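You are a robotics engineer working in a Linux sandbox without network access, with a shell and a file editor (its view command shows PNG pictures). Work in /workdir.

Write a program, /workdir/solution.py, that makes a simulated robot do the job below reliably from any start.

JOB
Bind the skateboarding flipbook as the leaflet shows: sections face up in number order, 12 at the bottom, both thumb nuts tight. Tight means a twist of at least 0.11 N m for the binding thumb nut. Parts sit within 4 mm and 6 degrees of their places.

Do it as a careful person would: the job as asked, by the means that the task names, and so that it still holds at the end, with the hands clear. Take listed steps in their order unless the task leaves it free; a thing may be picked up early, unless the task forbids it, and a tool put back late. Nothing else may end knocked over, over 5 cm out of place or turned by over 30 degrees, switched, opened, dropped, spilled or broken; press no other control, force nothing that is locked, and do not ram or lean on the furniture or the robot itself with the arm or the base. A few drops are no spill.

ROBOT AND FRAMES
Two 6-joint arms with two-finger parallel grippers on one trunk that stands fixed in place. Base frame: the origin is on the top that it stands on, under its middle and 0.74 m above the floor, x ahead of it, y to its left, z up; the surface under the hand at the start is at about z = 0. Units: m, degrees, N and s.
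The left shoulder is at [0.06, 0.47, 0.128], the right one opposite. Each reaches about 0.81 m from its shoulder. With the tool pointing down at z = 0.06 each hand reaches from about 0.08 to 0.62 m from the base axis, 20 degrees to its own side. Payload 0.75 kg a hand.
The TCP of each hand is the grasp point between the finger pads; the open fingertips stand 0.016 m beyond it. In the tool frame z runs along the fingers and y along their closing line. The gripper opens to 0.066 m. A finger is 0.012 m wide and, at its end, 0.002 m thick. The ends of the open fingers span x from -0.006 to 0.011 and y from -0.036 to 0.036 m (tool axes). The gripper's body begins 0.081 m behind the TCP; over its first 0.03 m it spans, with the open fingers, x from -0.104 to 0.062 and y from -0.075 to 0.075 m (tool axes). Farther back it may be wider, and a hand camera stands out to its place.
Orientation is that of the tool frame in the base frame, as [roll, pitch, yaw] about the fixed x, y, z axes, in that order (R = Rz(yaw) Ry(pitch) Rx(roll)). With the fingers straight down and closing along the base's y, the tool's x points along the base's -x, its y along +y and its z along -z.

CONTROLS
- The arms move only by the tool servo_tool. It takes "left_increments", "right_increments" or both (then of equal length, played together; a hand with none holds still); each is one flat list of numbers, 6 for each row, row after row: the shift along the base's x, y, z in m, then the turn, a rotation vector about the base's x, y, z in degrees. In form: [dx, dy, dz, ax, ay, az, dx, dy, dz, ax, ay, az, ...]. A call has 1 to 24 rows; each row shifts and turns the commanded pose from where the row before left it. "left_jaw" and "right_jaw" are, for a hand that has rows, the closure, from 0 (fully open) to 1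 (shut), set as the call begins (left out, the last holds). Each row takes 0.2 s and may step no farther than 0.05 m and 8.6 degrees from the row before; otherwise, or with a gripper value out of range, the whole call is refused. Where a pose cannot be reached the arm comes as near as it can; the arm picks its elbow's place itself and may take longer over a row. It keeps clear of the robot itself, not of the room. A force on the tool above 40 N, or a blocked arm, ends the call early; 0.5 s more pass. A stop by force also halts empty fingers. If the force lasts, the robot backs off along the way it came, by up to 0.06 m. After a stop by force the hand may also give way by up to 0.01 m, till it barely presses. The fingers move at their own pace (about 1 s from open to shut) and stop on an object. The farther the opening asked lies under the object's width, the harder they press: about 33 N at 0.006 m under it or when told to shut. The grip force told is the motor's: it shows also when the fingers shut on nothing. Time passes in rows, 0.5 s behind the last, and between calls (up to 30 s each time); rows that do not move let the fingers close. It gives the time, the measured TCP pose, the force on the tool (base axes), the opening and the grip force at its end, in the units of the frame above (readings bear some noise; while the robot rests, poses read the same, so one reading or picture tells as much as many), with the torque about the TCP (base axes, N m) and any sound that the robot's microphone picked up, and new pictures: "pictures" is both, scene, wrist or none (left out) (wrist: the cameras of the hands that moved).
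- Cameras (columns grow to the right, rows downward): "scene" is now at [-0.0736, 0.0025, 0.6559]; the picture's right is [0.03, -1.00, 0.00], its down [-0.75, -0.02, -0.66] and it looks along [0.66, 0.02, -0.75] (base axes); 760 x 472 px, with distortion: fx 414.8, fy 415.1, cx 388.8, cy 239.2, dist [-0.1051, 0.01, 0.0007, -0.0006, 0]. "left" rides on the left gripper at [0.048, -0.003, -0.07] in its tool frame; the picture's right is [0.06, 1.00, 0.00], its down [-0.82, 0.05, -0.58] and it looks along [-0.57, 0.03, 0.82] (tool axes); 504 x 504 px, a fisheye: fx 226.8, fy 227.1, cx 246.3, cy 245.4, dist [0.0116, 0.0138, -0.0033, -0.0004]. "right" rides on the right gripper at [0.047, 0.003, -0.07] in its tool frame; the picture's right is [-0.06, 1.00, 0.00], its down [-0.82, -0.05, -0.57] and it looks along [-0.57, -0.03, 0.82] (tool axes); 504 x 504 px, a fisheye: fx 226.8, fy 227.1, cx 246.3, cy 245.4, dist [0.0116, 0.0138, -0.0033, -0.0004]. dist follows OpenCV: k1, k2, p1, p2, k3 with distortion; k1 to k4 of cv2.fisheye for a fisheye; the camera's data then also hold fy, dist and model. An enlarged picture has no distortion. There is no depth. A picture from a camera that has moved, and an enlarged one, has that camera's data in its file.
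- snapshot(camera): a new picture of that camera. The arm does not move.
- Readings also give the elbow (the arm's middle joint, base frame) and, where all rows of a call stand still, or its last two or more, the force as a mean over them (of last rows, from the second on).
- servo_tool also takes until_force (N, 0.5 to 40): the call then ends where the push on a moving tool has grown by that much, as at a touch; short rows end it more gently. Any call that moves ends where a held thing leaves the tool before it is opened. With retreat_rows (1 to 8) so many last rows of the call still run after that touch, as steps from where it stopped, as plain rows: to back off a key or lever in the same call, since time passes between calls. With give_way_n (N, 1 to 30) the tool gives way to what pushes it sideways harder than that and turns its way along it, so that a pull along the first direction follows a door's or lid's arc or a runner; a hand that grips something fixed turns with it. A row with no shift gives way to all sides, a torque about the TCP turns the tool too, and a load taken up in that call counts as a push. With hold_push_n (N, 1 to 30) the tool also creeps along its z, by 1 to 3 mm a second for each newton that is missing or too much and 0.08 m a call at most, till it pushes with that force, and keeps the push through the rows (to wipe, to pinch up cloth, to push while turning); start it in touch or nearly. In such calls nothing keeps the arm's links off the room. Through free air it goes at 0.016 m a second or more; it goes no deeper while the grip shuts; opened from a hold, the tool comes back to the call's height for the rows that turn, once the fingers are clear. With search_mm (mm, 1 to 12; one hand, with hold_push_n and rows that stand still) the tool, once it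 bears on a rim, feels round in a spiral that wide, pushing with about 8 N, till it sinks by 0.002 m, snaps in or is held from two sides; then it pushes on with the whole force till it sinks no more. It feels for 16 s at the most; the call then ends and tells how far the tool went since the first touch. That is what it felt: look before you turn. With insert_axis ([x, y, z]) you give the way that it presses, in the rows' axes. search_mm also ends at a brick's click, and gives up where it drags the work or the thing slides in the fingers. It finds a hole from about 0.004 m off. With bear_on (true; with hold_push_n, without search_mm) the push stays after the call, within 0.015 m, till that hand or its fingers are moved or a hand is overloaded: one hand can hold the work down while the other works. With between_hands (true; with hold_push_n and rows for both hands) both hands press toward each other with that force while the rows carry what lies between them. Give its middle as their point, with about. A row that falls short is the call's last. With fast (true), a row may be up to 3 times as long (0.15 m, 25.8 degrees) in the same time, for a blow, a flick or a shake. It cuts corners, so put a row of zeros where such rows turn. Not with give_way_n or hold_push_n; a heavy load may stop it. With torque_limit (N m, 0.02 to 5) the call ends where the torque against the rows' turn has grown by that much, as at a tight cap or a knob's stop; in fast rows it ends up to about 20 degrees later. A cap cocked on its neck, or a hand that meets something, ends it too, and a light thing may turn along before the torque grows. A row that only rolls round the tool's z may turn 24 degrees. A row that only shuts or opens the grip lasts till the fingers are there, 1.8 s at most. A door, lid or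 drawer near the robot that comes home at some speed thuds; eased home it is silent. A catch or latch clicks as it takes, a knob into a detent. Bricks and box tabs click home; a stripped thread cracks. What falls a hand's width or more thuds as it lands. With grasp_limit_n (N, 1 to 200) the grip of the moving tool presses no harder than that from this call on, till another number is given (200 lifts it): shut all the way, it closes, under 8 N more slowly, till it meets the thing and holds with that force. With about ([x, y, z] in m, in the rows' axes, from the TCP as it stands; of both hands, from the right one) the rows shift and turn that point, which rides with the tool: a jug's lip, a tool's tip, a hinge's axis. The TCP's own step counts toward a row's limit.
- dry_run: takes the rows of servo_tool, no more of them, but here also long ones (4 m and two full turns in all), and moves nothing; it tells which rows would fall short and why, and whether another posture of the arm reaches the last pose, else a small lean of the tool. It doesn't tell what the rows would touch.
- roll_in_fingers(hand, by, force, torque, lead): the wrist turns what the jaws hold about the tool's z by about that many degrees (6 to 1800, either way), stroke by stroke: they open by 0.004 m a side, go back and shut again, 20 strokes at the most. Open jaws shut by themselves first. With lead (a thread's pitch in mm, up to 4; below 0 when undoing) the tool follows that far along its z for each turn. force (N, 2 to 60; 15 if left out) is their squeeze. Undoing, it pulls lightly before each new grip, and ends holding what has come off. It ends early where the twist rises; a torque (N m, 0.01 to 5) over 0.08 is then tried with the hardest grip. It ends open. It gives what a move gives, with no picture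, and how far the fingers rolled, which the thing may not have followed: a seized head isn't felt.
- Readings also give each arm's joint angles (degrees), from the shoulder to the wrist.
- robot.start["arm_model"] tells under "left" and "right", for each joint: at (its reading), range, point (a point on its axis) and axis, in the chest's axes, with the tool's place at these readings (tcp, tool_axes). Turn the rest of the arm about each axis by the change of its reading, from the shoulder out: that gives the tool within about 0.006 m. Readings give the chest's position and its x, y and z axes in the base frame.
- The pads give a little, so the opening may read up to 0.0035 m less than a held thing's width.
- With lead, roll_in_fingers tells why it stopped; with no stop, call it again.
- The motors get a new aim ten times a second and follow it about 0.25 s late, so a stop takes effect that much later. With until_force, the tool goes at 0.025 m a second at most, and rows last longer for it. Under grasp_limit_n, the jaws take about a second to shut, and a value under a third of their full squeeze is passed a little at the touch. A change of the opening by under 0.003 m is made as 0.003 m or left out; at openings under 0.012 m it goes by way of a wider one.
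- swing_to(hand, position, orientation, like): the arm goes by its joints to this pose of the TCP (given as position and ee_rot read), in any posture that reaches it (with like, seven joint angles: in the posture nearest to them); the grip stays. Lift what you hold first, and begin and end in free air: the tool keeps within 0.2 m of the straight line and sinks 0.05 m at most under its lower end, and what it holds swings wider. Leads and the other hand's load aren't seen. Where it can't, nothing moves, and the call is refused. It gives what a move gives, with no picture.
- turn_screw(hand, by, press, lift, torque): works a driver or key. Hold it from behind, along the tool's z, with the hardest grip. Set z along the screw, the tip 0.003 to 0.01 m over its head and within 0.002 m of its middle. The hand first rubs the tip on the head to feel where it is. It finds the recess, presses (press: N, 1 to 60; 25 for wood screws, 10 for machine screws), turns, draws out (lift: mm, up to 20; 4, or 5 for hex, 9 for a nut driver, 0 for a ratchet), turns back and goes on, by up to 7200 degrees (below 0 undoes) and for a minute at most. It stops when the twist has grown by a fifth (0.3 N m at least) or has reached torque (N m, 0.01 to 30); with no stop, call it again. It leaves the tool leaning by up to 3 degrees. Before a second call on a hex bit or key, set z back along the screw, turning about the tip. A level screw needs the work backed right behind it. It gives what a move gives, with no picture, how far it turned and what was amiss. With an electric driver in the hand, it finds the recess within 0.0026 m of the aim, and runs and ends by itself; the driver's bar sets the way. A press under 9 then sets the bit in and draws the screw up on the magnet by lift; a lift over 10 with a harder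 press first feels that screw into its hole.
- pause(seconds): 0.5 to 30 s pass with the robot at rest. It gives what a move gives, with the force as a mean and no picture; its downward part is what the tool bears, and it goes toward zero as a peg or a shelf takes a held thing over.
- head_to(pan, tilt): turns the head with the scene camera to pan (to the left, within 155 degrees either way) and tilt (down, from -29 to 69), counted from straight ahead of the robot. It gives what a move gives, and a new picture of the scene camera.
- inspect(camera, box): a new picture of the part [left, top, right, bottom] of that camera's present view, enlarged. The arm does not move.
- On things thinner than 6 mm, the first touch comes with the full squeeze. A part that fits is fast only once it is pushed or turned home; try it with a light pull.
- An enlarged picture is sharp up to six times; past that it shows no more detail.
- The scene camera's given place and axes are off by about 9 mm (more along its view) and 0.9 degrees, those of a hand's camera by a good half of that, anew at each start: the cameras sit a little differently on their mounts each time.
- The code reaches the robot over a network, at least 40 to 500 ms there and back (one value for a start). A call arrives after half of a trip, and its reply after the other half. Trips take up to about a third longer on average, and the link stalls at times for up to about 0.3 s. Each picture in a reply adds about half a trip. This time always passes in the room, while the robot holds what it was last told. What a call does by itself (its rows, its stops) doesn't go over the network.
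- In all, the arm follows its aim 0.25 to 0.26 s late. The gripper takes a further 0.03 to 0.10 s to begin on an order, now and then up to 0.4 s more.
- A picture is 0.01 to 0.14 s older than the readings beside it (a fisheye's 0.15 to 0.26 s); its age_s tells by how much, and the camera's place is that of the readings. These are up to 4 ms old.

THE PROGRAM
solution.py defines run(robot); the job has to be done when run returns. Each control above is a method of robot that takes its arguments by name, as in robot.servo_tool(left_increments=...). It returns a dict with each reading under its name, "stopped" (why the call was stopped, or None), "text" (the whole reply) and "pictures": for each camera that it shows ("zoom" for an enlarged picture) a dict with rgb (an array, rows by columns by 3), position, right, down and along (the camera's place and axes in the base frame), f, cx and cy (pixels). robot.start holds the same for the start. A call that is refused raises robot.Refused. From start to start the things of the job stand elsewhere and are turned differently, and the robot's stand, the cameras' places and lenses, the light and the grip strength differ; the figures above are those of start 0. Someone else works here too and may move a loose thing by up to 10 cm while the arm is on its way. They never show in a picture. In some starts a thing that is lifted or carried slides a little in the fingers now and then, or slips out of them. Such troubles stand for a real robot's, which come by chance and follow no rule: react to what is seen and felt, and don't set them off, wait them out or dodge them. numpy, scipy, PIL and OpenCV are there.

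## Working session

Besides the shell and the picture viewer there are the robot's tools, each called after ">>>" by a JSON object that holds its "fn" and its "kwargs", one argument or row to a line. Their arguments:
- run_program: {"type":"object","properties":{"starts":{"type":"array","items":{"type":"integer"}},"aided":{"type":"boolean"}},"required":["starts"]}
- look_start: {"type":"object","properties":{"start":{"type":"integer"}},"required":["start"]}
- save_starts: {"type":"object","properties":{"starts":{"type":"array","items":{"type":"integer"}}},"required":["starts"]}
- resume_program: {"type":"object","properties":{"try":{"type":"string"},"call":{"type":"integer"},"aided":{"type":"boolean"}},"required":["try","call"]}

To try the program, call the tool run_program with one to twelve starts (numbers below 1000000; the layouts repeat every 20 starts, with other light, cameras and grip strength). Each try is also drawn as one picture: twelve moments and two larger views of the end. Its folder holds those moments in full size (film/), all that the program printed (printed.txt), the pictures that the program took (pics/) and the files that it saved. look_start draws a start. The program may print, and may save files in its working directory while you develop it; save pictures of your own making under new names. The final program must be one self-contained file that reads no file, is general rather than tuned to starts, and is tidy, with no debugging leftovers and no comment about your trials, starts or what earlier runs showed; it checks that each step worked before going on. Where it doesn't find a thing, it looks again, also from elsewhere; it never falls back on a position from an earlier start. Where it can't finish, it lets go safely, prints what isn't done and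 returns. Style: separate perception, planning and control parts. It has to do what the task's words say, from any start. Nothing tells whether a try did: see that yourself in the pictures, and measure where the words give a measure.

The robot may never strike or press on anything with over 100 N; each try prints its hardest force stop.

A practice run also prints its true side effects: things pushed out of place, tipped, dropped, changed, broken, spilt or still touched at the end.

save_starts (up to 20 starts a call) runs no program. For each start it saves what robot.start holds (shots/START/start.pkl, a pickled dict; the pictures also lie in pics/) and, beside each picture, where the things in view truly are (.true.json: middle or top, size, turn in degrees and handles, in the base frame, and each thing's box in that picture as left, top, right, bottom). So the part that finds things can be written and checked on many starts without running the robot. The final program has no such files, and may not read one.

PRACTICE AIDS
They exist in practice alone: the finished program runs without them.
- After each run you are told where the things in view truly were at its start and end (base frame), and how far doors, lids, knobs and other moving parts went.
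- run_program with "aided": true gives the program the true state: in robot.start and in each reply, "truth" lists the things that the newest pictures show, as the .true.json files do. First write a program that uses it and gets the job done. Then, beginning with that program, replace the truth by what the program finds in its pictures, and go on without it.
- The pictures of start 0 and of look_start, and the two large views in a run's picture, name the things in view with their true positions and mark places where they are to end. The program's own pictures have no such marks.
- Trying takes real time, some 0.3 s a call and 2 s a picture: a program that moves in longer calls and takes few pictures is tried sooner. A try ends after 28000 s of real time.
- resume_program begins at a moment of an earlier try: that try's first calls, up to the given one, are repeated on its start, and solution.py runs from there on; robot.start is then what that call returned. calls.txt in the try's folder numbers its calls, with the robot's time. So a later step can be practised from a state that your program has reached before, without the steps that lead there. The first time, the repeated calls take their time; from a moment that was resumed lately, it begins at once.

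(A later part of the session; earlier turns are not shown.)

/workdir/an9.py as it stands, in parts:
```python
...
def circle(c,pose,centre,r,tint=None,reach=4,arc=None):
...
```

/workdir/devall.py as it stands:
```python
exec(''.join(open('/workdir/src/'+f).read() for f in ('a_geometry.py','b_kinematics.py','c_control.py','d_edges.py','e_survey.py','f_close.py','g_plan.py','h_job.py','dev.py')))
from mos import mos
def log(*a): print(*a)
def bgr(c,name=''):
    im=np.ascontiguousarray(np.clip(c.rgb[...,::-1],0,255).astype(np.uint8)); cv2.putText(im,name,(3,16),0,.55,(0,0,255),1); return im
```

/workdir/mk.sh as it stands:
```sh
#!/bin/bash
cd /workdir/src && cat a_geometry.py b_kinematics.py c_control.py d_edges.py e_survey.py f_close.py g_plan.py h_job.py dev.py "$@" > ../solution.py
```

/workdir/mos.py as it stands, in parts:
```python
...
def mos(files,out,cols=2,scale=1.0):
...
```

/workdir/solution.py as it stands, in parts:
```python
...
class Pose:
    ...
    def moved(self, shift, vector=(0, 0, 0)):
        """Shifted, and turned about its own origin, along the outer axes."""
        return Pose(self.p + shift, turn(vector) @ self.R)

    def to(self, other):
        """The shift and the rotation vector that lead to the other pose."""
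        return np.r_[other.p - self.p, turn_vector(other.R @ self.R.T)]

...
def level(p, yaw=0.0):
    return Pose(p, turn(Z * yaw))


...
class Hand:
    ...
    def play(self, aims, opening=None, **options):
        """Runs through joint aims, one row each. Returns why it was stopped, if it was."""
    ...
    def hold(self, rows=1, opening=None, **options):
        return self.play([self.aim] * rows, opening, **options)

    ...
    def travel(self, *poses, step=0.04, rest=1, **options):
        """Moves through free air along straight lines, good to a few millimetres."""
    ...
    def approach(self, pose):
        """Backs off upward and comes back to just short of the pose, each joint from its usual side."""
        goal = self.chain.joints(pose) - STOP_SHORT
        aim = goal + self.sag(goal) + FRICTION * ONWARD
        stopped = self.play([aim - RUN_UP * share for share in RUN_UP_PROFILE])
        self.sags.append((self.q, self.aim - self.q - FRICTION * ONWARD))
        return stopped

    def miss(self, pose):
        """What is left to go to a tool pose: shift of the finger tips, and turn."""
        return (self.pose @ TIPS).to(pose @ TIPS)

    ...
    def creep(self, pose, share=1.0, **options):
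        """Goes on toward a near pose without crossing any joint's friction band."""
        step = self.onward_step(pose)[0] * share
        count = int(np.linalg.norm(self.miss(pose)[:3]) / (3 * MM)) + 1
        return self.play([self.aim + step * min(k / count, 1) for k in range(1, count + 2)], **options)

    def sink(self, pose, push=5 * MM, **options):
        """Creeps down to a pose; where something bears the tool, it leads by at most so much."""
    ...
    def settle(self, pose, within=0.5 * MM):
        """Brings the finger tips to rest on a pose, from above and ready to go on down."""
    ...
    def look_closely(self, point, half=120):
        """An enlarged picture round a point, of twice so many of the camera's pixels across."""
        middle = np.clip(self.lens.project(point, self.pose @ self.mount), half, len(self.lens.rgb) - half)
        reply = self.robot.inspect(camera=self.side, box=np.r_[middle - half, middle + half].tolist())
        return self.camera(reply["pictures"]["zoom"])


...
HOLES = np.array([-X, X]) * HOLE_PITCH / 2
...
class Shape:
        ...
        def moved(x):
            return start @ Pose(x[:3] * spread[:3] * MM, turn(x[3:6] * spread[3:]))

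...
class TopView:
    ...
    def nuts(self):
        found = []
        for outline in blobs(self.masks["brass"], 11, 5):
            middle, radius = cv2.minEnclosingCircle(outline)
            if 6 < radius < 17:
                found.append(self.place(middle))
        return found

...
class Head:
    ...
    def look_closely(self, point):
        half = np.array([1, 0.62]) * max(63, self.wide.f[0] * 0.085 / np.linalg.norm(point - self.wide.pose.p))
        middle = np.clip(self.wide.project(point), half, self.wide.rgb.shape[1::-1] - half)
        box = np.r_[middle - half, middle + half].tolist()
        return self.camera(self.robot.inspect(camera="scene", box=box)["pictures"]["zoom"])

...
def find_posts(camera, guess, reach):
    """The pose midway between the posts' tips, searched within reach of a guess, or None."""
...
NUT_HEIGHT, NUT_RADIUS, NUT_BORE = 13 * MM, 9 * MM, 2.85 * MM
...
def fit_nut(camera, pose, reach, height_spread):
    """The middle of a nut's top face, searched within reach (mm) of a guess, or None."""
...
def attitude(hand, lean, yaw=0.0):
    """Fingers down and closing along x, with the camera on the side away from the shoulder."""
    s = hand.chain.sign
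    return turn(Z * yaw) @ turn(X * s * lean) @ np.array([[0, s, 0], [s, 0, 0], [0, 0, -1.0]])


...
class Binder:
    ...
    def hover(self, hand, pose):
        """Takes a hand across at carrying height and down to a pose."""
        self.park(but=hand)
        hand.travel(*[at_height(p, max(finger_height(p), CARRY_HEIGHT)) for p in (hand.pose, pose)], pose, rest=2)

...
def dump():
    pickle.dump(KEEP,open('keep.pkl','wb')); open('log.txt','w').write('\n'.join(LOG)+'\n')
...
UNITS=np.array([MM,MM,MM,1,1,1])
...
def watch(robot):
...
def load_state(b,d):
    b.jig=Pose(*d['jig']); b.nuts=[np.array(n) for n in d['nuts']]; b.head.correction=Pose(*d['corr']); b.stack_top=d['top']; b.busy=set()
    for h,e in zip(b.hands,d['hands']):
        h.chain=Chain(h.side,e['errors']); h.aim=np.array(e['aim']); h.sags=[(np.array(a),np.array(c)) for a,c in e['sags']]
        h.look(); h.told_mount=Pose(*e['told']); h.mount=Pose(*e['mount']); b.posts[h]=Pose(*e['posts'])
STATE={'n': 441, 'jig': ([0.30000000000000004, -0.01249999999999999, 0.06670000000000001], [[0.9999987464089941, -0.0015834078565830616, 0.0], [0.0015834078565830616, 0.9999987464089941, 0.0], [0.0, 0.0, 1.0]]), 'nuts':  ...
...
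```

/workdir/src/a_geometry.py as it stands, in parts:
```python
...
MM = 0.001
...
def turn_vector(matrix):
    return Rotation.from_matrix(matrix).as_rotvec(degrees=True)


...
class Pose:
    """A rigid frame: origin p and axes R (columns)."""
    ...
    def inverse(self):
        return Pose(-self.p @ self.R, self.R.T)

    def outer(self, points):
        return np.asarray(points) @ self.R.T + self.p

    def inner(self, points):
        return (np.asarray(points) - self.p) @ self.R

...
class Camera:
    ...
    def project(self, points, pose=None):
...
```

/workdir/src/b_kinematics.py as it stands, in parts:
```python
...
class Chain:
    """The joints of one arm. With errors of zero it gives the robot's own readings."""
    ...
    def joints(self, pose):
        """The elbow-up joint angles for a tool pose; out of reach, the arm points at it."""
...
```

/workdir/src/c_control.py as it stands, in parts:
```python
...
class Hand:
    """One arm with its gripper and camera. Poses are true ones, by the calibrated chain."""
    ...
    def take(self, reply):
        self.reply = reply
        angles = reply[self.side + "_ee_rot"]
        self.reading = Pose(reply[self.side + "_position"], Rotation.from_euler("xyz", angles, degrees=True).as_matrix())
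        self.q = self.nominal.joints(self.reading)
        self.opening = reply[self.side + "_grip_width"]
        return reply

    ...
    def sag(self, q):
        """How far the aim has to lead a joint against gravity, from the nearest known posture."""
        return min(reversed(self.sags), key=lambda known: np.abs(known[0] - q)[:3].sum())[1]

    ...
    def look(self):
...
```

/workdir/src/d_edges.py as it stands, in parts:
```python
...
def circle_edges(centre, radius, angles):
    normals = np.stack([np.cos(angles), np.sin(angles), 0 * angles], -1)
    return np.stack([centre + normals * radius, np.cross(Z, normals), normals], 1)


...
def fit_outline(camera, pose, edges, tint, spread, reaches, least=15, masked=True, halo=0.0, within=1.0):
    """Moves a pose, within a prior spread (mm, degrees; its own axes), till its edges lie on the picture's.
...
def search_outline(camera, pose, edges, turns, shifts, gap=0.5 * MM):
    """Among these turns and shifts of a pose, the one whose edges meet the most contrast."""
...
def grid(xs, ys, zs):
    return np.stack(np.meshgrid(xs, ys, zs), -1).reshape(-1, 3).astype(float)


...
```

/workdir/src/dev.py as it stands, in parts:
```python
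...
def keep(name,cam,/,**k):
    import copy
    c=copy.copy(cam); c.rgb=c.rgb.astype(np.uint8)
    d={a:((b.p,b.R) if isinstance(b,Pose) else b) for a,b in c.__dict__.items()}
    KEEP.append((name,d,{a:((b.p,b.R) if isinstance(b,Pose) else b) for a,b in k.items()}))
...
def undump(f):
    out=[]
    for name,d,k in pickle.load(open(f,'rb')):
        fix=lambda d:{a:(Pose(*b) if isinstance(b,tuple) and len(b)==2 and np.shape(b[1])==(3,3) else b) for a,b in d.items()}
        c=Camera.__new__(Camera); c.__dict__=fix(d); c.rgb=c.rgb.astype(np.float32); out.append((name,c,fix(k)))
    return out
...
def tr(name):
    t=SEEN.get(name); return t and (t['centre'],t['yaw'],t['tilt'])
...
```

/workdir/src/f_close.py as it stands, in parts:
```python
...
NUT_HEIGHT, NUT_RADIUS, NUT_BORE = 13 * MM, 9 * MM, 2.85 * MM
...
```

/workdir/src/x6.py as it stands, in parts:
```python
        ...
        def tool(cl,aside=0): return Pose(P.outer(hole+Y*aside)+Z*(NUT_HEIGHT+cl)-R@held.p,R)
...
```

View /workdir/pics/a.png

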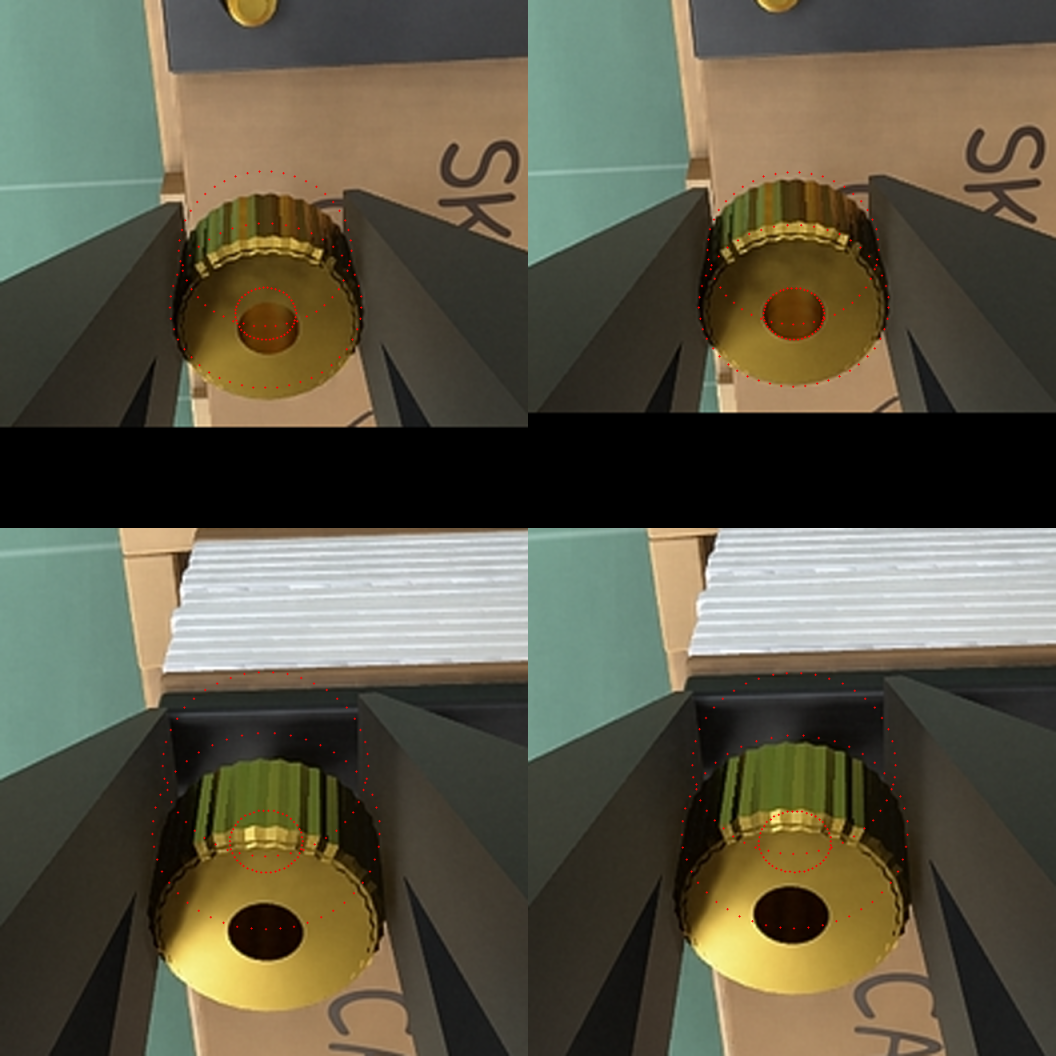

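View /workdir/runs/016_start0/film.png

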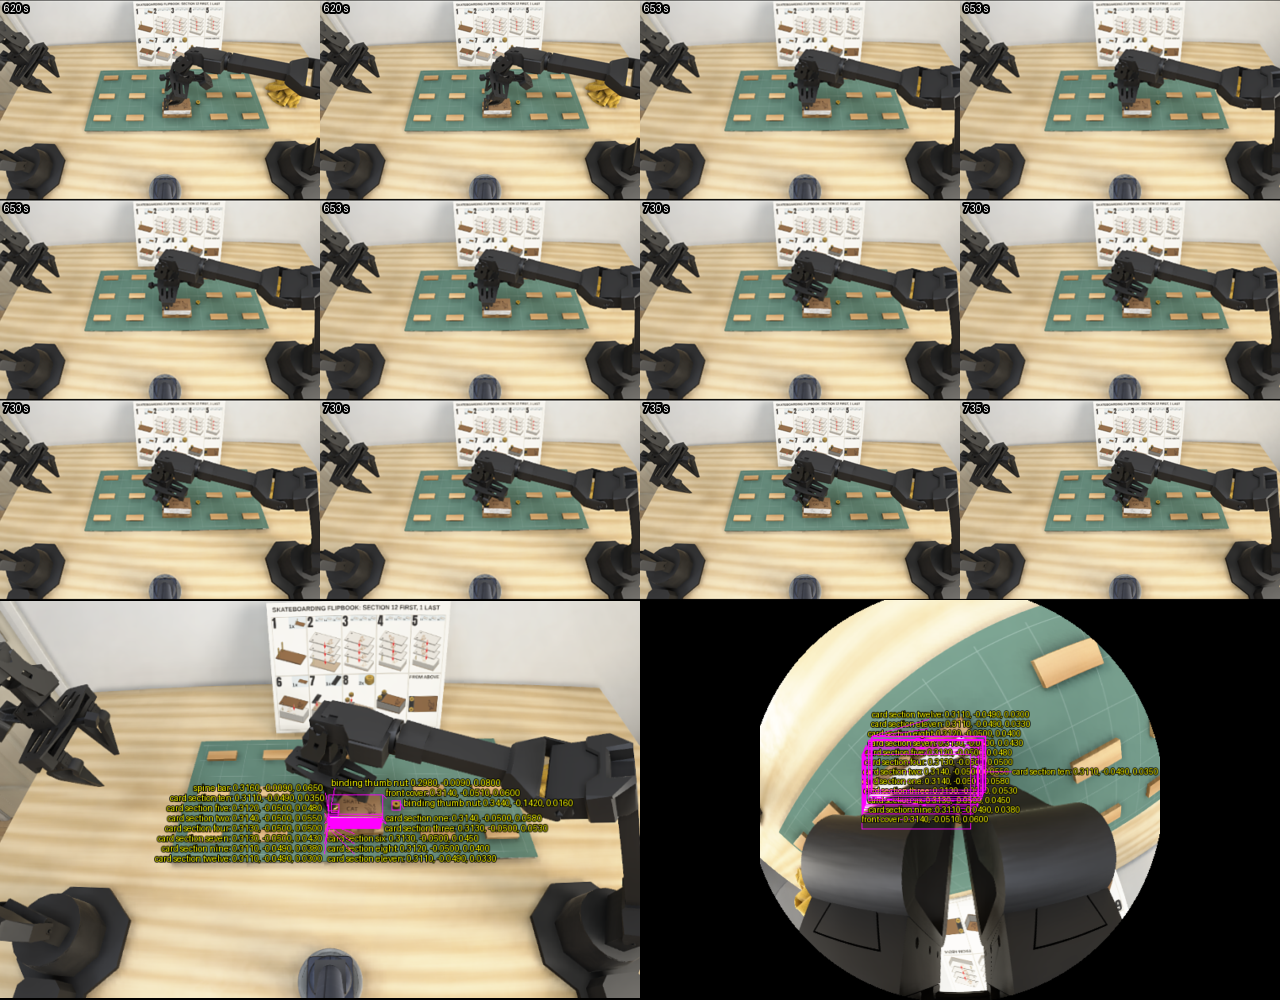

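```bash
cd /workdir; cat > n2.py <<'E'
exec(open('devall.py').read())
K=undump('runs/016_start0/keep.pkl')
def nut_edges(eye):
    toward=np.arctan2(eye[1],eye[0])
    arc=lambda a,b,n: toward+np.radians(np.linspace(a,b,n))
    return np.vstack([circle_edges(0*Z,8.6*MM,arc(95,265,24)),circle_edges(0*Z,NUT_BORE,arc(0,345,24))*[[1],[1],[-1]],circle_edges(-Z*11.8*MM,NUT_RADIUS,arc(-45,45,10))])
out=[]
for name,c,k in K[:2]:
  for held in ([0.8,0,4.12],[-2,0,2]):
    pose=c.tool@Pose(np.array(held)*MM,np.diag([1,-1,-1]))
    e=nut_edges(pose.inner(c.pose.p))
    pose=search_outline(c,pose,e,grid(0,np.arange(-15,16,5),0),grid(np.arange(-9,9,.5),[-.4,0,.4],np.arange(-6,7,1.5))*MM)
    s=c.f[0]*MM/np.linalg.norm(pose.p-c.pose.p)
    pose,ag=fit_outline(c,pose,e,None,[1,.5,1.5,.3,3,.01],(.8*s,.5*s,.5*s),5,masked=False,within=.25*s)
    h=c.tool.inverse()@pose; print(name,ag,h.p/MM,turn_vector(h.R@np.diag([1,-1,-1])))
    px=c.project(pose.p); x0,y0=int(px[0])-110,int(px[1])-130
    im=cv2.copyMakeBorder(bgr(c),0,200,0,0,0)[y0:y0+220,max(x0,0):max(x0,0)+220]; x0=max(x0,0)
    im=cv2.resize(im,None,fx=3,fy=3,interpolation=cv2.INTER_CUBIC)
    for p in c.project(pose.outer(e[:,0])): cv2.circle(im,tuple(np.int32((p-[x0,y0]+.5)*3)),1,(0,0,255),-1)
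    out.append(im)
mos(out,'pics/a.png',2,.7)
E
python3 n2.py; grep -o '"name": "binding thumb nut"[^}]*}' shots/0/pics/*scene*.true.json | head -2; ls shots/0 shots/0/pics
```

```text
beside 0.896551724137931 [-1.96  0.06  5.96] [ 0.02 -0.89 -0.  ]
beside 0.8620689655172413 [-1.95  0.06  5.96] [ 0.01 -0.88  0.  ]
on 0.8620689655172413 [-5.61 -0.41  0.83] [-0.1   2.51  0.  ]
on 0.8793103448275862 [-5.53 -0.4   0.72] [-0.1   2.39  0.  ]
"name": "binding thumb nut", "centre": [0.419, -0.07, 0.016], "size": [0.018, 0.018, 0.013], "yaw": -164.0, "tilt": 0, "foot_top_z": [0.009, 0.022], "box": [433, 257, 442, 268]}
"name": "binding thumb nut", "centre": [0.344, -0.142, 0.016], "size": [0.018, 0.018, 0.013], "yaw": -50.0, "tilt": 0, "foot_top_z": [0.009, 0.022], "box": [474, 291, 485, 302]}
shots/0:
pics
start.pkl

shots/0/pics:
000_left.json
000_left.png
000_left.true.json
000_right.json
000_right.png
000_right.true.json
000_scene.json
000_scene.png
000_scene.true.json
```

View /workdir/pics/a.png

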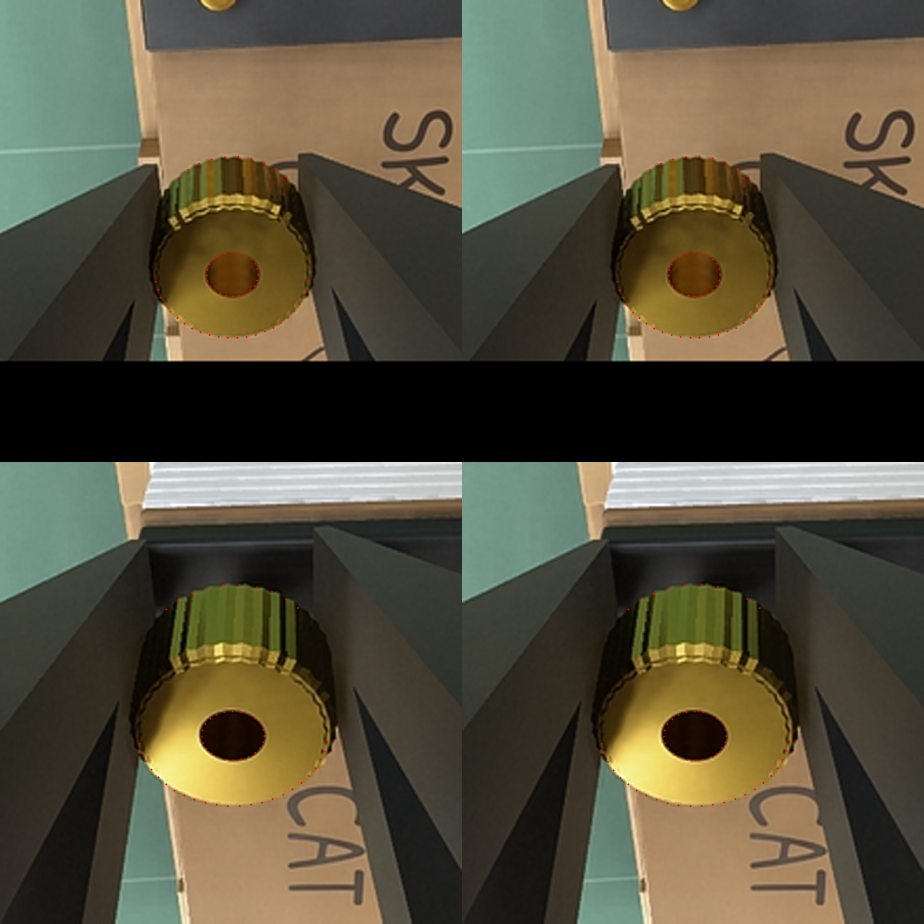

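```bash
cd /workdir; cat > src/xnut.py <<'E'
def log(*a): print(*a)
def nut_edges(eye):
    toward=np.arctan2(eye[1],eye[0])
    arc=lambda a,b,n: toward+np.radians(np.linspace(a,b,n))
    return np.vstack([circle_edges(0*Z,8.35*MM,arc(95,265,24)),circle_edges(0*Z,2.77*MM,arc(0,345,24))*[[1],[1],[-1]],circle_edges(-Z*11.6*MM,NUT_RADIUS,arc(-45,45,10))])
def held_nut(c,held):
    pose=c.tool@Pose(held.p,np.diag([1,-1,-1]))
    e=nut_edges(pose.inner(c.pose.p))
    pose=search_outline(c,pose,e,grid(0,np.arange(-10,11,5),0),grid(np.arange(-6,6,.5),np.arange(-2,2.1,.5),np.arange(-4.5,5,1.5))*MM)
    s=c.f[0]*MM/np.linalg.norm(pose.p-c.pose.p)
    pose,ag=fit_outline(c,pose,e,None,[1,1,1.5,.5,3,.01],(.8*s,.5*s,.5*s),5,masked=False,within=.25*s)
    h=c.tool.inverse()@pose; print('   nut',round(ag,2),h.p/MM,turn_vector(h.R@np.diag([1,-1,-1]))[:2],'world',pose.p/MM)
    return h
def spin(h,by,**k):
    return h.play([h.aim+np.eye(6)[5]*by*h.chain.sign]*2,**k)
E
cat > src/x7.py <<'E'
def run(robot):
    watch(robot); b=Binder(robot); load_state(b,STATE); h=b.hands[1]
    try:
        nut=b.nuts[0].copy(); nut[2]=.022
        R=attitude(h,0)
        b.hover(h,Pose(nut+Z*.035,R)); h.hold(1,opening=.036)
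        c=h.look_closely(nut,60); p=fit_nut(c,level(nut),10,.3); keep('lying',c,p=p)
        g=Pose(p.p+Z*.006,R); h.settle(g.moved(Z*.012),.5*MM)
        c=h.look_closely(p.p,60); p=fit_nut(c,p,2,.3); keep('lying',c,p=p)
        print('aim',h.aim,'q',h.q)
        for by in (-60,-60,60,60,60,-60):
            spin(h,by); print(by,h.q,h.aim-h.q,h.reply['right_ft_torque']); c=h.look_closely(p.p,60); n=fit_nut(c,p,3,.3); keep('lying',c,p=n or p); print(n and c.tool.inner(n.p)/MM)
        g=Pose(p.p+Z*.006,R); h.settle(g.moved(Z*.012),.5*MM);h.sink(g); print('down',h.miss(g)/UNITS)
        held=h.pose.inverse()@p
        c=h.look_closely(p.p,60); keep('lying',c,p=p); held_nut(c,held)
        h.hold(6,opening=0,grasp_limit_n=15); print(h.opening,h.reply['right_gripper_force'],held.p/MM)
        c=h.look_closely(p.p,60); keep('gripped',c,p=p); held=held_nut(c,held)
        P=b.posts[h]; hole=HOLES[0]
        def tool(cl,aside=0): return Pose(P.outer(hole+Y*aside)+Z*(NUT_HEIGHT+cl)-R@held.p,R)
        b.hover(h,tool(.02,-.02)); h.approach(tool(.007,-.02))
        q=find_posts(h.look_closely(P.p,100),P,.005); print('posts',q and P.to(q)/UNITS); P=q or P
        c=h.look_closely((h.pose@held).p,60); keep('beside',c); held=held_nut(c,held)
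        h.travel(tool(.02),rest=0); print(h.settle(tool(.010)),h.miss(tool(.010))/UNITS,watch.n)
        for cl in (7,5,4,3,2,1,0,-1,-2):
            h.creep(tool(cl*MM)); print(cl,h.miss(tool(0))/UNITS,h.reply['right_contact_force'],watch.n)
            c=h.look_closely((h.pose@held).p,60); keep('down%d'%cl,c); held_nut(c,held); print(watch.nuts[0])
        h.hold(4,opening=.028); c=h.look_closely((h.pose@held).p,60); keep('open',c); held_nut(c,held); print(watch.nuts[0],h.miss(tool(0))/UNITS,watch.n)
        print('aim',repr(h.aim.tolist()),'P',P.p.tolist(),P.yaw)
    finally: dump()
E
./mkres.sh 013_start0 "xnut.py x7.py" 2>&1; cat mkres.sh; tail -3 solution.py
```

```text
#!/bin/bash
# mkres.sh rundir experiment
cd /workdir; echo "STATE=$(cat runs/$1/state.txt)" > src/state.py; ./mk.sh state.py $2
        h.hold(4,opening=.028); c=h.look_closely((h.pose@held).p,60); keep('open',c); held_nut(c,held); print(watch.nuts[0],h.miss(tool(0))/UNITS,watch.n)
        print('aim',repr(h.aim.tolist()),'P',P.p.tolist(),P.yaw)
    finally: dump()
```

>>> {"fn": "resume_program", "kwargs": {
  "try": "013_start0",
  "call": 441,
  "aided": true
}}

```text
start 0: the program ran to its end; ended at 736 s after 89 calls; force stops 0; side effects: none; picture: runs/017_start0/film.png
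truly, at the start (base frame, m): card section one middle [0.385, -0.22, 0.018], turned -90.0 degrees; card section two middle [0.275, 0.12, 0.018], turned -90.0 degrees; card section three middle [0.495, -0.355, 0.018], turned -90.0 degrees; card section four middle [0.385, 0.255, 0.018], turned -90.0 degrees; card section five middle [0.495, 0.255, 0.018], turned -90.0 degrees; card section six middle [0.275, -0.355, 0.018], turned -90.0 degrees; card section seven middle [0.275, 0.255, 0.018], turned -90.0 degrees; card section eight middle [0.495, -0.22, 0.018], turned -90.0 degrees; card section nine middle [0.385, 0.12, 0.018], turned -90.0 degrees; card section ten middle [0.495, 0.12, 0.018], turned -90.0 degrees; card section eleven middle [0.275, -0.22, 0.018], turned -90.0 degrees; card section twelve middle [0.385, -0.355, 0.018], turned -90.0 degrees; front cover middle [0.495, -0.05, 0.018], turned -90.0 degrees; spine bar middle [0.41, 0.005, 0.019], turned -90.0 degrees; binding thumb nut middle [0.419, -0.07, 0.016], turned -164.0 degrees; binding thumb nut middle [0.344, -0.142, 0.016], turned -50.0 degrees
truly, at the end (base frame, m): card section one middle [0.31, -0.049, 0.054], turned -89.0 degrees; card section two middle [0.311, -0.049, 0.051], turned -89.0 degrees; card section three middle [0.31, -0.049, 0.049], turned -89.0 degrees; card section four middle [0.31, -0.049, 0.046], turned -89.0 degrees; card section five middle [0.309, -0.049, 0.044], turned -89.0 degrees; card section six middle [0.309, -0.049, 0.041], turned -91.0 degrees; card section seven middle [0.31, -0.049, 0.039], turned -90.0 degrees; card section eight middle [0.309, -0.049, 0.036], turned -90.0 degrees; card section nine middle [0.31, -0.049, 0.034], turned -89.0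 degrees; card section ten middle [0.31, -0.049, 0.031], turned -89.0 degrees; card section eleven middle [0.31, -0.049, 0.029], turned -90.0 degrees; card section twelve middle [0.31, -0.049, 0.026], turned -90.0 degrees; front cover middle [0.31, -0.049, 0.056], turned -90.0 degrees; spine bar middle [0.31, -0.008, 0.059], turned -90.0 degrees; binding thumb nut middle [0.291, -0.007, 0.073], turned -157.0 degrees; binding thumb nut middle [0.344, -0.142, 0.016], turned -50.0 degrees
  22.11]
[ 1.55  1.51 13.86]
-60 [ 49.65  43.73  60.47  -3.65  76.26 115.8 ] [-0.09  0.14 -0.5   0.84 -0.82 23.68] [0.12, -0.08, -0.03]
  nut 0.98 [411.67 -71.86  21.93]
[-0.37  1.51 10.04]
down [ 0.09 -1.02 -0.11 -0.03  0.04  0.29]
   nut 0.95 [-2.28 -0.1   6.83] [ 0.07 -3.41] world [411.49 -72.48  21.04]
0.016 12.1 [-1.01  0.11  6.11]
   nut 0.95 [-2.41  0.22  4.68] [-0.01 -2.74] world [411.51 -73.09  21.25]
  posts 0.2 1.0
posts [ 0.08  0.96 -0.43 -0.    0.    0.11]
   nut 0.9 [-2.49  0.22  4.87] [ 0.12 -2.83] world [287.04 -32.34  95.71]
True [ 0.71 -0.46  1.43 -0.29  0.02 -0.09] 69
7 [ 1.02 -0.57 -7.7  -0.28 -0.08  0.12] [-2.4, -3.8, 0.3] 70
   nut 0.97 [-2.35  0.17  4.66] [ 0.07 -2.83] world [283.2   -8.74  87.18]
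([0.291, -0.006, 0.081], -156.0, 0)
5 [ 0.82 -0.58 -7.1  -0.28 -0.08  0.22] [1.0, 1.4, 2.4] 72
   nut 0.91 [-2.41  0.18  4.75] [ 0.12 -2.8 ] world [283.41  -8.91  86.4 ]
([0.291, -0.006, 0.08], -156.0, 0)
4 [ 1.33 -0.02 -1.02  0.24 -0.39  0.53] [-0.4, -1.4, 0.8] 74
   nut 0.95 [-2.48  0.17  4.87] [ 0.11 -2.71] world [283.01  -9.34  80.17]
([0.29, -0.006, 0.074], -157.0, 0)
3 [ 1.54  0.21 -0.51  0.34 -0.4   0.53] [-2.9, -7.4, 0.1] 76
   nut 0.95 [-2.46  0.17  4.84] [ 0.11 -2.69] world [282.93  -9.5   79.65]
([0.29, -0.006, 0.074], -157.0, 0)
2 [ 1.44  0.1  -0.41  0.34 -0.4   0.53] [-2.9, -6.7, -0.5] 78
   nut 0.97 [-2.42  0.15  4.78] [ 0.06 -2.75] world [282.89  -9.46  79.62]
([0.29, -0.006, 0.074], -157.0, 0)
1 [ 0.84  0.39 -0.01  0.34 -0.39  0.54] [-1.0, -3.2, -0.2] 80
   nut 0.93 [-2.35  0.15  4.7 ] [ 0.02 -3.28] world [283.41  -9.43  79.2 ]
([0.291, -0.007, 0.073], -157.0, 1)
0 [ 0.74  0.29  0.29  0.34 -0.39  0.54] [-4.7, -9.6, -0.4] 82
   nut 0.95 [-2.33  0.14  4.67] [ 0.03 -3.28] world [283.51  -9.31  78.94]
([0.291, -0.006, 0.073], -157.0, 1)
-1 [ 0.49 -0.85  0.48  0.14 -0.29  0.55] [-2.3, -5.6, 4.5] 84
   nut 0.93 [-2.38  0.17  4.7 ] [ 0.16 -4.31] world [283.67  -8.43  78.79]
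([0.291, -0.005, 0.073], -157.0, 2)
-2 [ 0.56 -1.62  0.34 -0.16 -0.28  0.57] [-0.2, 2.2, 9.3] 86
   nut 0.88 [-2.18  0.14  4.31] [ 0.08 -5.53] world [283.79  -7.22  79.27]
([0.291, -0.005, 0.073], -157.0, 3)
   nut 0.91 [-6.42 -0.18  4.35] [-0.15 -2.65] world [283.45 -10.92  78.05]
([0.291, -0.007, 0.073], -157.0, 0) [ 0.33 -2.26  1.53 -0.36 -0.17  0.5 ] 89
aim [65.12302148170973, 37.38275408228523, 63.31846252393389, -3.1276705844218977, 77.67454691760551, 179.90749785076287] P [0.302903070177626, -0.009600717665363027, 0.06648392380464986] 0.20342638674756433
```

```bash
cd /workdir; head -32 runs/017_start0/printed.txt; tail -5 runs/017_start0/calls.txt
```

```text
  nut 1.0 [411.49 -71.29  21.84]
  nut 1.0 [411.96 -71.42  21.92]
aim [ 49.56  43.87  59.97  -2.81  75.45 139.48] q [ 49.86  42.92  60.74  -4.11  76.1  140.17]
-60 [49.87 43.01 62.14 -3.63 74.51 80.14] [-0.32  0.86 -2.17  0.81  0.93 -0.67] [-0.11, 0.02, 0.03]
  nut 0.97 [411.88 -71.86  21.89]
[-3.73  1.62  8.15]
-60 [49.35 42.97 62.36 -2.04 74.5  19.4 ] [ 0.21  0.9  -2.39 -0.78  0.94  0.08] [-0.12, 0.14, -0.05]
  nut 0.97 [412.04 -71.9   21.86]
[-4.51 -1.65  7.52]
60 [49.67 42.94 62.44 -3.34 74.4  79.47] [-0.11  0.93 -2.47  0.52  1.04  0.01] [0.06, 0.04, -0.01]
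  nut 0.97 [411.85 -71.98  21.92]
[-3.07  2.64  7.2 ]
60 [ 49.92  43.04  61.06  -4.    76.11 139.52] [-0.36  0.83 -1.08  1.19 -0.66 -0.04] [0.14, -0.11, 0.05]
  nut 1.0 [411.75 -71.89  21.94]
[ 0.23  2.86 13.4 ]
60 [ 49.81  43.66  59.81  -3.79  77.4  175.23] [-0.25  0.21  0.16  0.98 -1.95 24.25] [0.12, -0.17, 0.08]
  nut 0.97 [411.58 -71.48  22.11]
[ 1.55  1.51 13.86]
-60 [ 49.65  43.73  60.47  -3.65  76.26 115.8 ] [-0.09  0.14 -0.5   0.84 -0.82 23.68] [0.12, -0.08, -0.03]
  nut 0.98 [411.67 -71.86  21.93]
[-0.37  1.51 10.04]
down [ 0.09 -1.02 -0.11 -0.03  0.04  0.29]
   nut 0.95 [-2.28 -0.1   6.83] [ 0.07 -3.41] world [411.49 -72.48  21.04]
0.016 12.1 [-1.01  0.11  6.11]
   nut 0.95 [-2.41  0.22  4.68] [-0.01 -2.74] world [411.51 -73.09  21.25]
  posts 0.2 1.0
posts [ 0.08  0.96 -0.43 -0.    0.    0.11]
   nut 0.9 [-2.49  0.22  4.87] [ 0.12 -2.83] world [287.04 -32.34  95.71]
True [ 0.71 -0.46  1.43 -0.29  0.02 -0.09] 69
7 [ 1.02 -0.57 -7.7  -0.28 -0.08  0.12] [-2.4, -3.8, 0.3] 70
   nut 0.97 [-2.35  0.17  4.66] [ 0.07 -2.83] world [283.2   -8.74  87.18]
([0.291, -0.006, 0.081], -156.0, 0)
526 733.0 s inspect
527 734.2 s servo_tool
528 734.5 s inspect
529 736.2 s servo_tool
530 736.3 s inspect
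```

```bash
cd /workdir; cat > src/x8.py <<'E'
def spins(h,steps):
    for by in steps:
        spin(h,by); print(by,h.q,h.aim-h.q,h.reply[h.side+'_ft_torque'],h.reading.p/MM)
def swing(h,pose):
    e=Rotation.from_matrix(pose.R).as_euler('xyz',degrees=True)
    r=h.take(h.robot.swing_to(hand=h.side,position=pose.p.tolist(),orientation=e.tolist()))
    h.aim=h.nominal.joints(pose); print('swung',h.aim,h.aim-h.q,r['clock'],[l for l in r['text'].split('\n') if not l.startswith(('left','right','chest','head','truth'))][:5])
def run(robot):
    h=Hand(robot,'right'); l=Hand(robot,'left')
    print(robot.dry_run(right_increments=[0,0,.01,0,0,0])['text'][:600])
    print(robot.dry_run(right_increments=[0,0,.01,0,0,-100])['text'][:600])
    h.aim=h.q.copy(); h.travel(h.pose.moved(Z*.04))
    swing(h,Pose([.3,-.02,.13],attitude(h,0,30)))
    spins(h,[-60]*4+[60]*4)
    swing(h,Pose([.3,-.02,.13],attitude(h,0,180)))
    spins(h,[-60,-60,60,60,60,60,-60,-60])
E
./mkres.sh 013_start0 "xnut.py x8.py"
```

```text
(no output)
```

>>> {"fn": "resume_program", "kwargs": {
  "try": "017_start0",
  "call": 530,
  "aided": true
}}

```text
start 0: the program ran to its end; ended at 781 s after 21 calls; force stops 0; side effects: none; picture: runs/018_start0/film.png
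truly, at the start (base frame, m): card section one middle [0.385, -0.22, 0.018], turned -90.0 degrees; card section two middle [0.275, 0.12, 0.018], turned -90.0 degrees; card section three middle [0.495, -0.355, 0.018], turned -90.0 degrees; card section four middle [0.385, 0.255, 0.018], turned -90.0 degrees; card section five middle [0.495, 0.255, 0.018], turned -90.0 degrees; card section six middle [0.275, -0.355, 0.018], turned -90.0 degrees; card section seven middle [0.275, 0.255, 0.018], turned -90.0 degrees; card section eight middle [0.495, -0.22, 0.018], turned -90.0 degrees; card section nine middle [0.385, 0.12, 0.018], turned -90.0 degrees; card section ten middle [0.495, 0.12, 0.018], turned -90.0 degrees; card section eleven middle [0.275, -0.22, 0.018], turned -90.0 degrees; card section twelve middle [0.385, -0.355, 0.018], turned -90.0 degrees; front cover middle [0.495, -0.05, 0.018], turned -90.0 degrees; spine bar middle [0.41, 0.005, 0.019], turned -90.0 degrees; binding thumb nut middle [0.419, -0.07, 0.016], turned -164.0 degrees; binding thumb nut middle [0.344, -0.142, 0.016], turned -50.0 degrees
truly, at the end (base frame, m): card section one middle [0.31, -0.049, 0.054], turned -89.0 degrees; card section two middle [0.311, -0.049, 0.051], turned -89.0 degrees; card section three middle [0.31, -0.049, 0.049], turned -89.0 degrees; card section four middle [0.31, -0.049, 0.046], turned -89.0 degrees; card section five middle [0.309, -0.049, 0.044], turned -89.0 degrees; card section six middle [0.309, -0.049, 0.041], turned -91.0 degrees; card section seven middle [0.31, -0.049, 0.039], turned -90.0 degrees; card section eight middle [0.309, -0.049, 0.036], turned -90.0 degrees; card section nine middle [0.31, -0.049, 0.034], turned -89.0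 degrees; card section ten middle [0.31, -0.049, 0.031], turned -89.0 degrees; card section eleven middle [0.31, -0.049, 0.029], turned -90.0 degrees; card section twelve middle [0.31, -0.049, 0.026], turned -90.0 degrees; front cover middle [0.31, -0.049, 0.056], turned -90.0 degrees; spine bar middle [0.31, -0.008, 0.059], turned -90.0 degrees; binding thumb nut middle [0.291, -0.007, 0.073], turned -157.0 degrees; binding thumb nut middle [0.344, -0.142, 0.016], turned -50.0 degrees
every row is in reach
right hand would fall short: row 1 (row 1: joint 6 at its end (1 is at the shoulder); short by 0.008 m and 80.0 degrees; another posture of the arm reaches the last pose)
swung [ 61.93  32.3   61.47   0.    86.23 121.93] [-0.16 -2.79  0.04  0.34 -0.07 -0.53] 739.2 ['clock: 739.2']
-60 [62.01 34.93 61.53 -0.2  86.26 62.  ] [-0.08 -2.63 -0.06  0.2  -0.03 -0.08] [0.11, -0.11, -0.05] [299.6 -20.7 106.3]
-60 [62.   34.87 61.56 -0.11 86.27  2.01] [-0.07 -2.57 -0.09  0.11 -0.05 -0.08] [0.01, -0.04, -0.02] [299.3 -20.7 106.7]
-60 [ 61.99  34.84  61.59  -0.05  86.32 -57.88] [-0.06 -2.53 -0.11  0.05 -0.1  -0.2 ] [0.0, -0.03, -0.02] [299.1 -20.9 106.9]
-60 [  61.99   34.73   61.69   -0.07   86.26 -118.03] [-0.06 -2.43 -0.22  0.07 -0.04 -0.04] [-0.01, -0.01, 0.0] [299.1 -21.1 107.3]
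60 [ 61.99  34.65  61.83  -0.17  86.1  -58.17] [-0.06 -2.35 -0.35  0.17  0.13  0.1 ] [-0.22, 0.12, -0.01] [299.4 -21.2 107.3]
60 [61.92 34.62 61.76  0.08 86.22  1.72] [ 0.   -2.32 -0.29 -0.08  0.01  0.21] [-0.1, -0.01, 0.02] [299.1 -21.2 107.9]
60 [61.93 34.53 61.44 -0.2  86.53 61.93] [-0.   -2.23  0.04  0.2  -0.31 -0.  ] [-0.19, 0.05, -0.01] [300.  -21.4 110.4]
60 [ 61.96  34.49  61.76  -0.15  86.19 121.59] [-0.03 -2.18 -0.29  0.15  0.04  0.33] [0.18, -0.13, 0.0] [299.6 -21.3 109.1]
swung [ 61.93  32.3   61.47  -0.    86.23 -28.07] [ 0.01 -2.1  -0.4   0.09 -0.05 -0.42] 761.3 ['clock: 761.3']
-60 [ 61.91  34.34  61.86  -0.11  86.11 -87.77] [ 0.02 -2.03 -0.39  0.11  0.12 -0.3 ] [-0.17, 0.13, 0.02] [299.8 -21.5 109.9]
-60 [  61.9    34.29   62.     -0.16   86.06 -147.61] [ 0.03 -1.99 -0.53  0.16  0.16 -0.46] [0.2, -0.04, -0.03] [299.9 -22.  109.6]
60 [ 61.91  34.25  61.88  -0.03  86.17 -88.28] [ 0.01 -1.94 -0.41  0.03  0.05  0.21] [0.05, -0.04, 0.02] [299.4 -21.6 110.6]
60 [ 61.92  34.21  61.87   0.06  86.12 -28.47] [ 0.01 -1.91 -0.4  -0.06  0.11  0.4 ] [-0.1, -0.01, 0.06] [299.2 -21.2 111. ]
60 [61.91 34.11 61.97  0.01 86.04 31.69] [ 0.02 -1.8  -0.5  -0.01  0.19  0.24] [0.04, -0.01, 0.04] [299.4 -21.4 111.4]
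60 [61.94 34.1  61.87 -0.04 86.04 91.84] [-0.01 -1.79 -0.39  0.04  0.19  0.08] [-0.16, 0.03, 0.02] [299.5 -21.  112. ]
-60 [61.93 34.04 61.98  0.07 85.95 32.41] [-0.   -1.74 -0.51 -0.07  0.28 -0.48] [-0.05, 0.07, -0.01] [299.2 -21.  111.9]
-60 [ 61.92  34.02  61.94  -0.09  86.14 -27.76] [ 0.01 -1.72 -0.47  0.09  0.09 -0.32] [-0.1, 0.07, 0.01] [299.5 -21.7 112.3]
```

```bash
cd /workdir; python3 - <<'E'
s=open('src/xnut.py').read()
s=s.replace('8.35*MM','8.25*MM').replace('2.77*MM','2.75*MM').replace('11.6*MM','12.1*MM')
s+='''
def swing(h,pose):
    goal=h.chain.joints(pose); h.aim=goal+h.sag(goal); told=h.nominal.tool(h.aim)
    e=Rotation.from_matrix(told.R).as_euler('xyz',degrees=True)
    h.take(h.robot.swing_to(hand=h.side,position=told.p.tolist(),orientation=e.tolist()))
def facing(h,p,q6):
    q=h.chain.joints(Pose(p,attitude(h,0,90*h.chain.sign))); q[5]=q6*h.chain.sign
    return Pose(p,h.chain.tool(q).R)
def see_nut(h,p,name):
    c=h.look_closely(p,60); keep(name,c)
    return c.tool.outer(held_nut(c,Pose(c.tool.inner(p))).p)
'''
open('src/xnut.py','w').write(s)
E
cat > src/x9.py <<'E'
def run(robot):
    watch(robot); b=Binder(robot); load_state(b,STATE) if 0 else None
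    h=b.hands[1]; e=STATE['hands'][1]; h.look(); h.chain=Chain(h.side,e['errors']); h.told_mount=Pose(*e['told']); h.mount=Pose(*e['mount'])
    try:
        h.travel(h.pose.moved(Z*.04)); h.sags=[(h.q,np.array([0,-1.6,0,0,0,0]))]
        p=np.array([.2843,-.0097,.0795])
        swing(h,facing(h,p+Z*.045,-150)); h.approach(facing(h,p+Z*.02,-150)); print(h.sags[-1])
        p=see_nut(h,p,'first')
        g=facing(h,p+Z*.006,-150); print(h.settle(g.moved(Z*.004),.4*MM),h.sags[-1]); h.sink(g); print(h.miss(g)/UNITS,h.aim-h.q)
        h.play([h.q+h.sag(h.q)],opening=.028,grasp_limit_n=8)
        for stroke in range(3):
            p=see_nut(h,p,'back'); print('stroke',stroke,watch.n,watch.nuts[0],tr('spine bar'),h.pose.p/MM)
            h.hold(6,opening=0); print(h.opening,h.reply['right_gripper_force'])
            for k in range(5):
                spin(h,60); print(h.aim-h.q,h.reply['right_ft_torque'][2],watch.nuts[0],tr('spine bar'))
            h.hold(3,opening=.028); p=see_nut(h,p,'forth')
            spin(h,-300)
        print(watch.n,watch.clock,h.aim.tolist(),p.tolist(),h.sags[-1][1].tolist())
    finally: dump()
E
./mkres.sh 013_start0 "xnut.py x9.py"
```

```text
(no output)
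```

>>> {"fn": "resume_program", "kwargs": {
  "try": "017_start0",
  "call": 530,
  "aided": true
}}

```text
start 0: the program ran to its end; ended at 789 s after 40 calls; force stops 0; side effects: flip nut is still touched; picture: runs/019_start0/film.png
truly, at the start (base frame, m): card section one middle [0.385, -0.22, 0.018], turned -90.0 degrees; card section two middle [0.275, 0.12, 0.018], turned -90.0 degrees; card section three middle [0.495, -0.355, 0.018], turned -90.0 degrees; card section four middle [0.385, 0.255, 0.018], turned -90.0 degrees; card section five middle [0.495, 0.255, 0.018], turned -90.0 degrees; card section six middle [0.275, -0.355, 0.018], turned -90.0 degrees; card section seven middle [0.275, 0.255, 0.018], turned -90.0 degrees; card section eight middle [0.495, -0.22, 0.018], turned -90.0 degrees; card section nine middle [0.385, 0.12, 0.018], turned -90.0 degrees; card section ten middle [0.495, 0.12, 0.018], turned -90.0 degrees; card section eleven middle [0.275, -0.22, 0.018], turned -90.0 degrees; card section twelve middle [0.385, -0.355, 0.018], turned -90.0 degrees; front cover middle [0.495, -0.05, 0.018], turned -90.0 degrees; spine bar middle [0.41, 0.005, 0.019], turned -90.0 degrees; binding thumb nut middle [0.419, -0.07, 0.016], turned -164.0 degrees; binding thumb nut middle [0.344, -0.142, 0.016], turned -50.0 degrees
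truly, at the end (base frame, m): card section one middle [0.312, -0.05, 0.055], turned -89.0 degrees; card section two middle [0.313, -0.05, 0.052], turned -89.0 degrees; card section three middle [0.312, -0.05, 0.049], turned -90.0 degrees; card section four middle [0.312, -0.05, 0.047], turned -89.0 degrees; card section five middle [0.311, -0.05, 0.045], turned -90.0 degrees; card section six middle [0.311, -0.05, 0.042], turned -91.0 degrees; card section seven middle [0.311, -0.05, 0.04], turned -90.0 degrees; card section eight middle [0.311, -0.051, 0.037], turned -90.0 degrees; card section nine middle [0.311, -0.05, 0.035], turned -89.0 degrees; card section ten middle [0.311, -0.05, 0.032], turned -89.0 degrees; card section eleven middle [0.311, -0.05, 0.03], turned -90.0 degrees; card section twelve middle [0.311, -0.051, 0.027], turned -90.0 degrees; front cover middle [0.312, -0.05, 0.057], turned -90.0 degrees; spine bar middle [0.312, -0.009, 0.06], turned -90.0 degrees; binding thumb nut middle [0.294, -0.008, 0.073], turned -101.0 degrees; binding thumb nut middle [0.344, -0.142, 0.016], turned -50.0 degrees
1)
[-0.14 -1.24 -0.62  0.06 -0.03  0.02] 0.05 ([0.292, -0.007, 0.073], 19.0, 0) ([0.311, -0.008, 0.059], -90.0, 0)
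[-0.14 -1.21 -0.69 -0.05  0.22 -0.  ] 0.03 ([0.292, -0.007, 0.072], -41.0, 0) ([0.311, -0.008, 0.059], -91.0, 0)
[-0.14 -1.25 -0.64 -0.03  0.17 -0.04] 0.01 ([0.291, -0.008, 0.072], -101.0, 0) ([0.31, -0.009, 0.059], -90.0, 0)
   nut 0.98 [-2.4   0.1   9.51] [-0.05 -3.42] world [284.18 -11.09  77.88]
   nut 0.86 [-1.55 -0.9   8.98] [ 0.32 -4.38] world [284.23 -10.91  79.04]
stroke 1 20 ([0.291, -0.008, 0.072], -102.0, 0) ([0.31, -0.009, 0.059], -90.0, 0) [285.   -10.    88.22]
0.0175 4.8
[   0.18   -1.18   -0.31   -0.45   -0.21 -265.48] 0.03 ([0.292, -0.008, 0.072], -102.0, 1) ([0.311, -0.008, 0.059], -91.0, 1)
[   0.19   -1.18   -0.28   -0.45   -0.23 -205.46] 0.01 ([0.293, -0.008, 0.072], -102.0, 1) ([0.311, -0.008, 0.059], -91.0, 1)
[   0.33   -1.21   -0.2    -0.75   -0.31 -145.47] 0.02 ([0.293, -0.008, 0.073], -102.0, 1) ([0.312, -0.008, 0.06], -91.0, 1)
[  0.49  -1.18  -0.26  -1.07  -0.21 -85.47] 0.0 ([0.293, -0.008, 0.073], -102.0, 1) ([0.312, -0.008, 0.06], -91.0, 1)
[  0.64  -1.21  -0.17  -1.37  -0.29 -25.47] 0.02 ([0.293, -0.008, 0.073], -102.0, 1) ([0.312, -0.008, 0.06], -91.0, 1)
   nut 0.86 [-1.41 -4.59 11.32] [-0.08 -4.6 ] world [284.47 -10.36  79.1 ]
   nut 0.84 [-1.57 -4.82 11.55] [-0.   -4.68] world [284.49 -10.39  78.96]
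stroke 2 30 ([0.292, -0.008, 0.072], -102.0, 0) ([0.311, -0.008, 0.059], -91.0, 0) [289.64 -11.13  90.52]
0.0173 7.5
[   0.86   -1.15   -0.21   -1.59   -0.13 -265.52] -0.04 ([0.295, -0.008, 0.074], -101.0, 3) ([0.313, -0.009, 0.06], -90.0, 3)
[   1.04   -1.21   -0.08   -1.99   -0.24 -205.47] -0.01 ([0.295, -0.008, 0.074], -101.0, 3) ([0.313, -0.009, 0.061], -90.0, 3)
[   1.06   -1.2    -0.08   -1.99   -0.25 -145.46] -0.02 ([0.295, -0.008, 0.075], -101.0, 3) ([0.313, -0.009, 0.061], -90.0, 3)
[  1.12  -1.14  -0.14  -2.1   -0.16 -85.58] 0.07 ([0.295, -0.008, 0.075], -101.0, 3) ([0.313, -0.009, 0.061], -90.0, 3)
[  1.13  -1.15  -0.12  -2.1   -0.17 -25.57] 0.0 ([0.295, -0.008, 0.075], -101.0, 4) ([0.313, -0.009, 0.061], -90.0, 4)
   nut 0.98 [-2.52 -5.55 12.09] [-0.01 -4.82] world [285.15 -11.04  79.18]
39 789.4 [65.06424276887542, 35.18585667569698, 62.45977934037584, -4.203041112139826, 80.54213848358849, -150.1032326627394] [0.28514883835404675, -0.011043811149983006, 0.07918197727332683] [-0.18963165411704494, -1.215461360833352, -0.9783998133690162, 0.07702118743499503, 0.5118108088317171, -0.1627908781364738]
```

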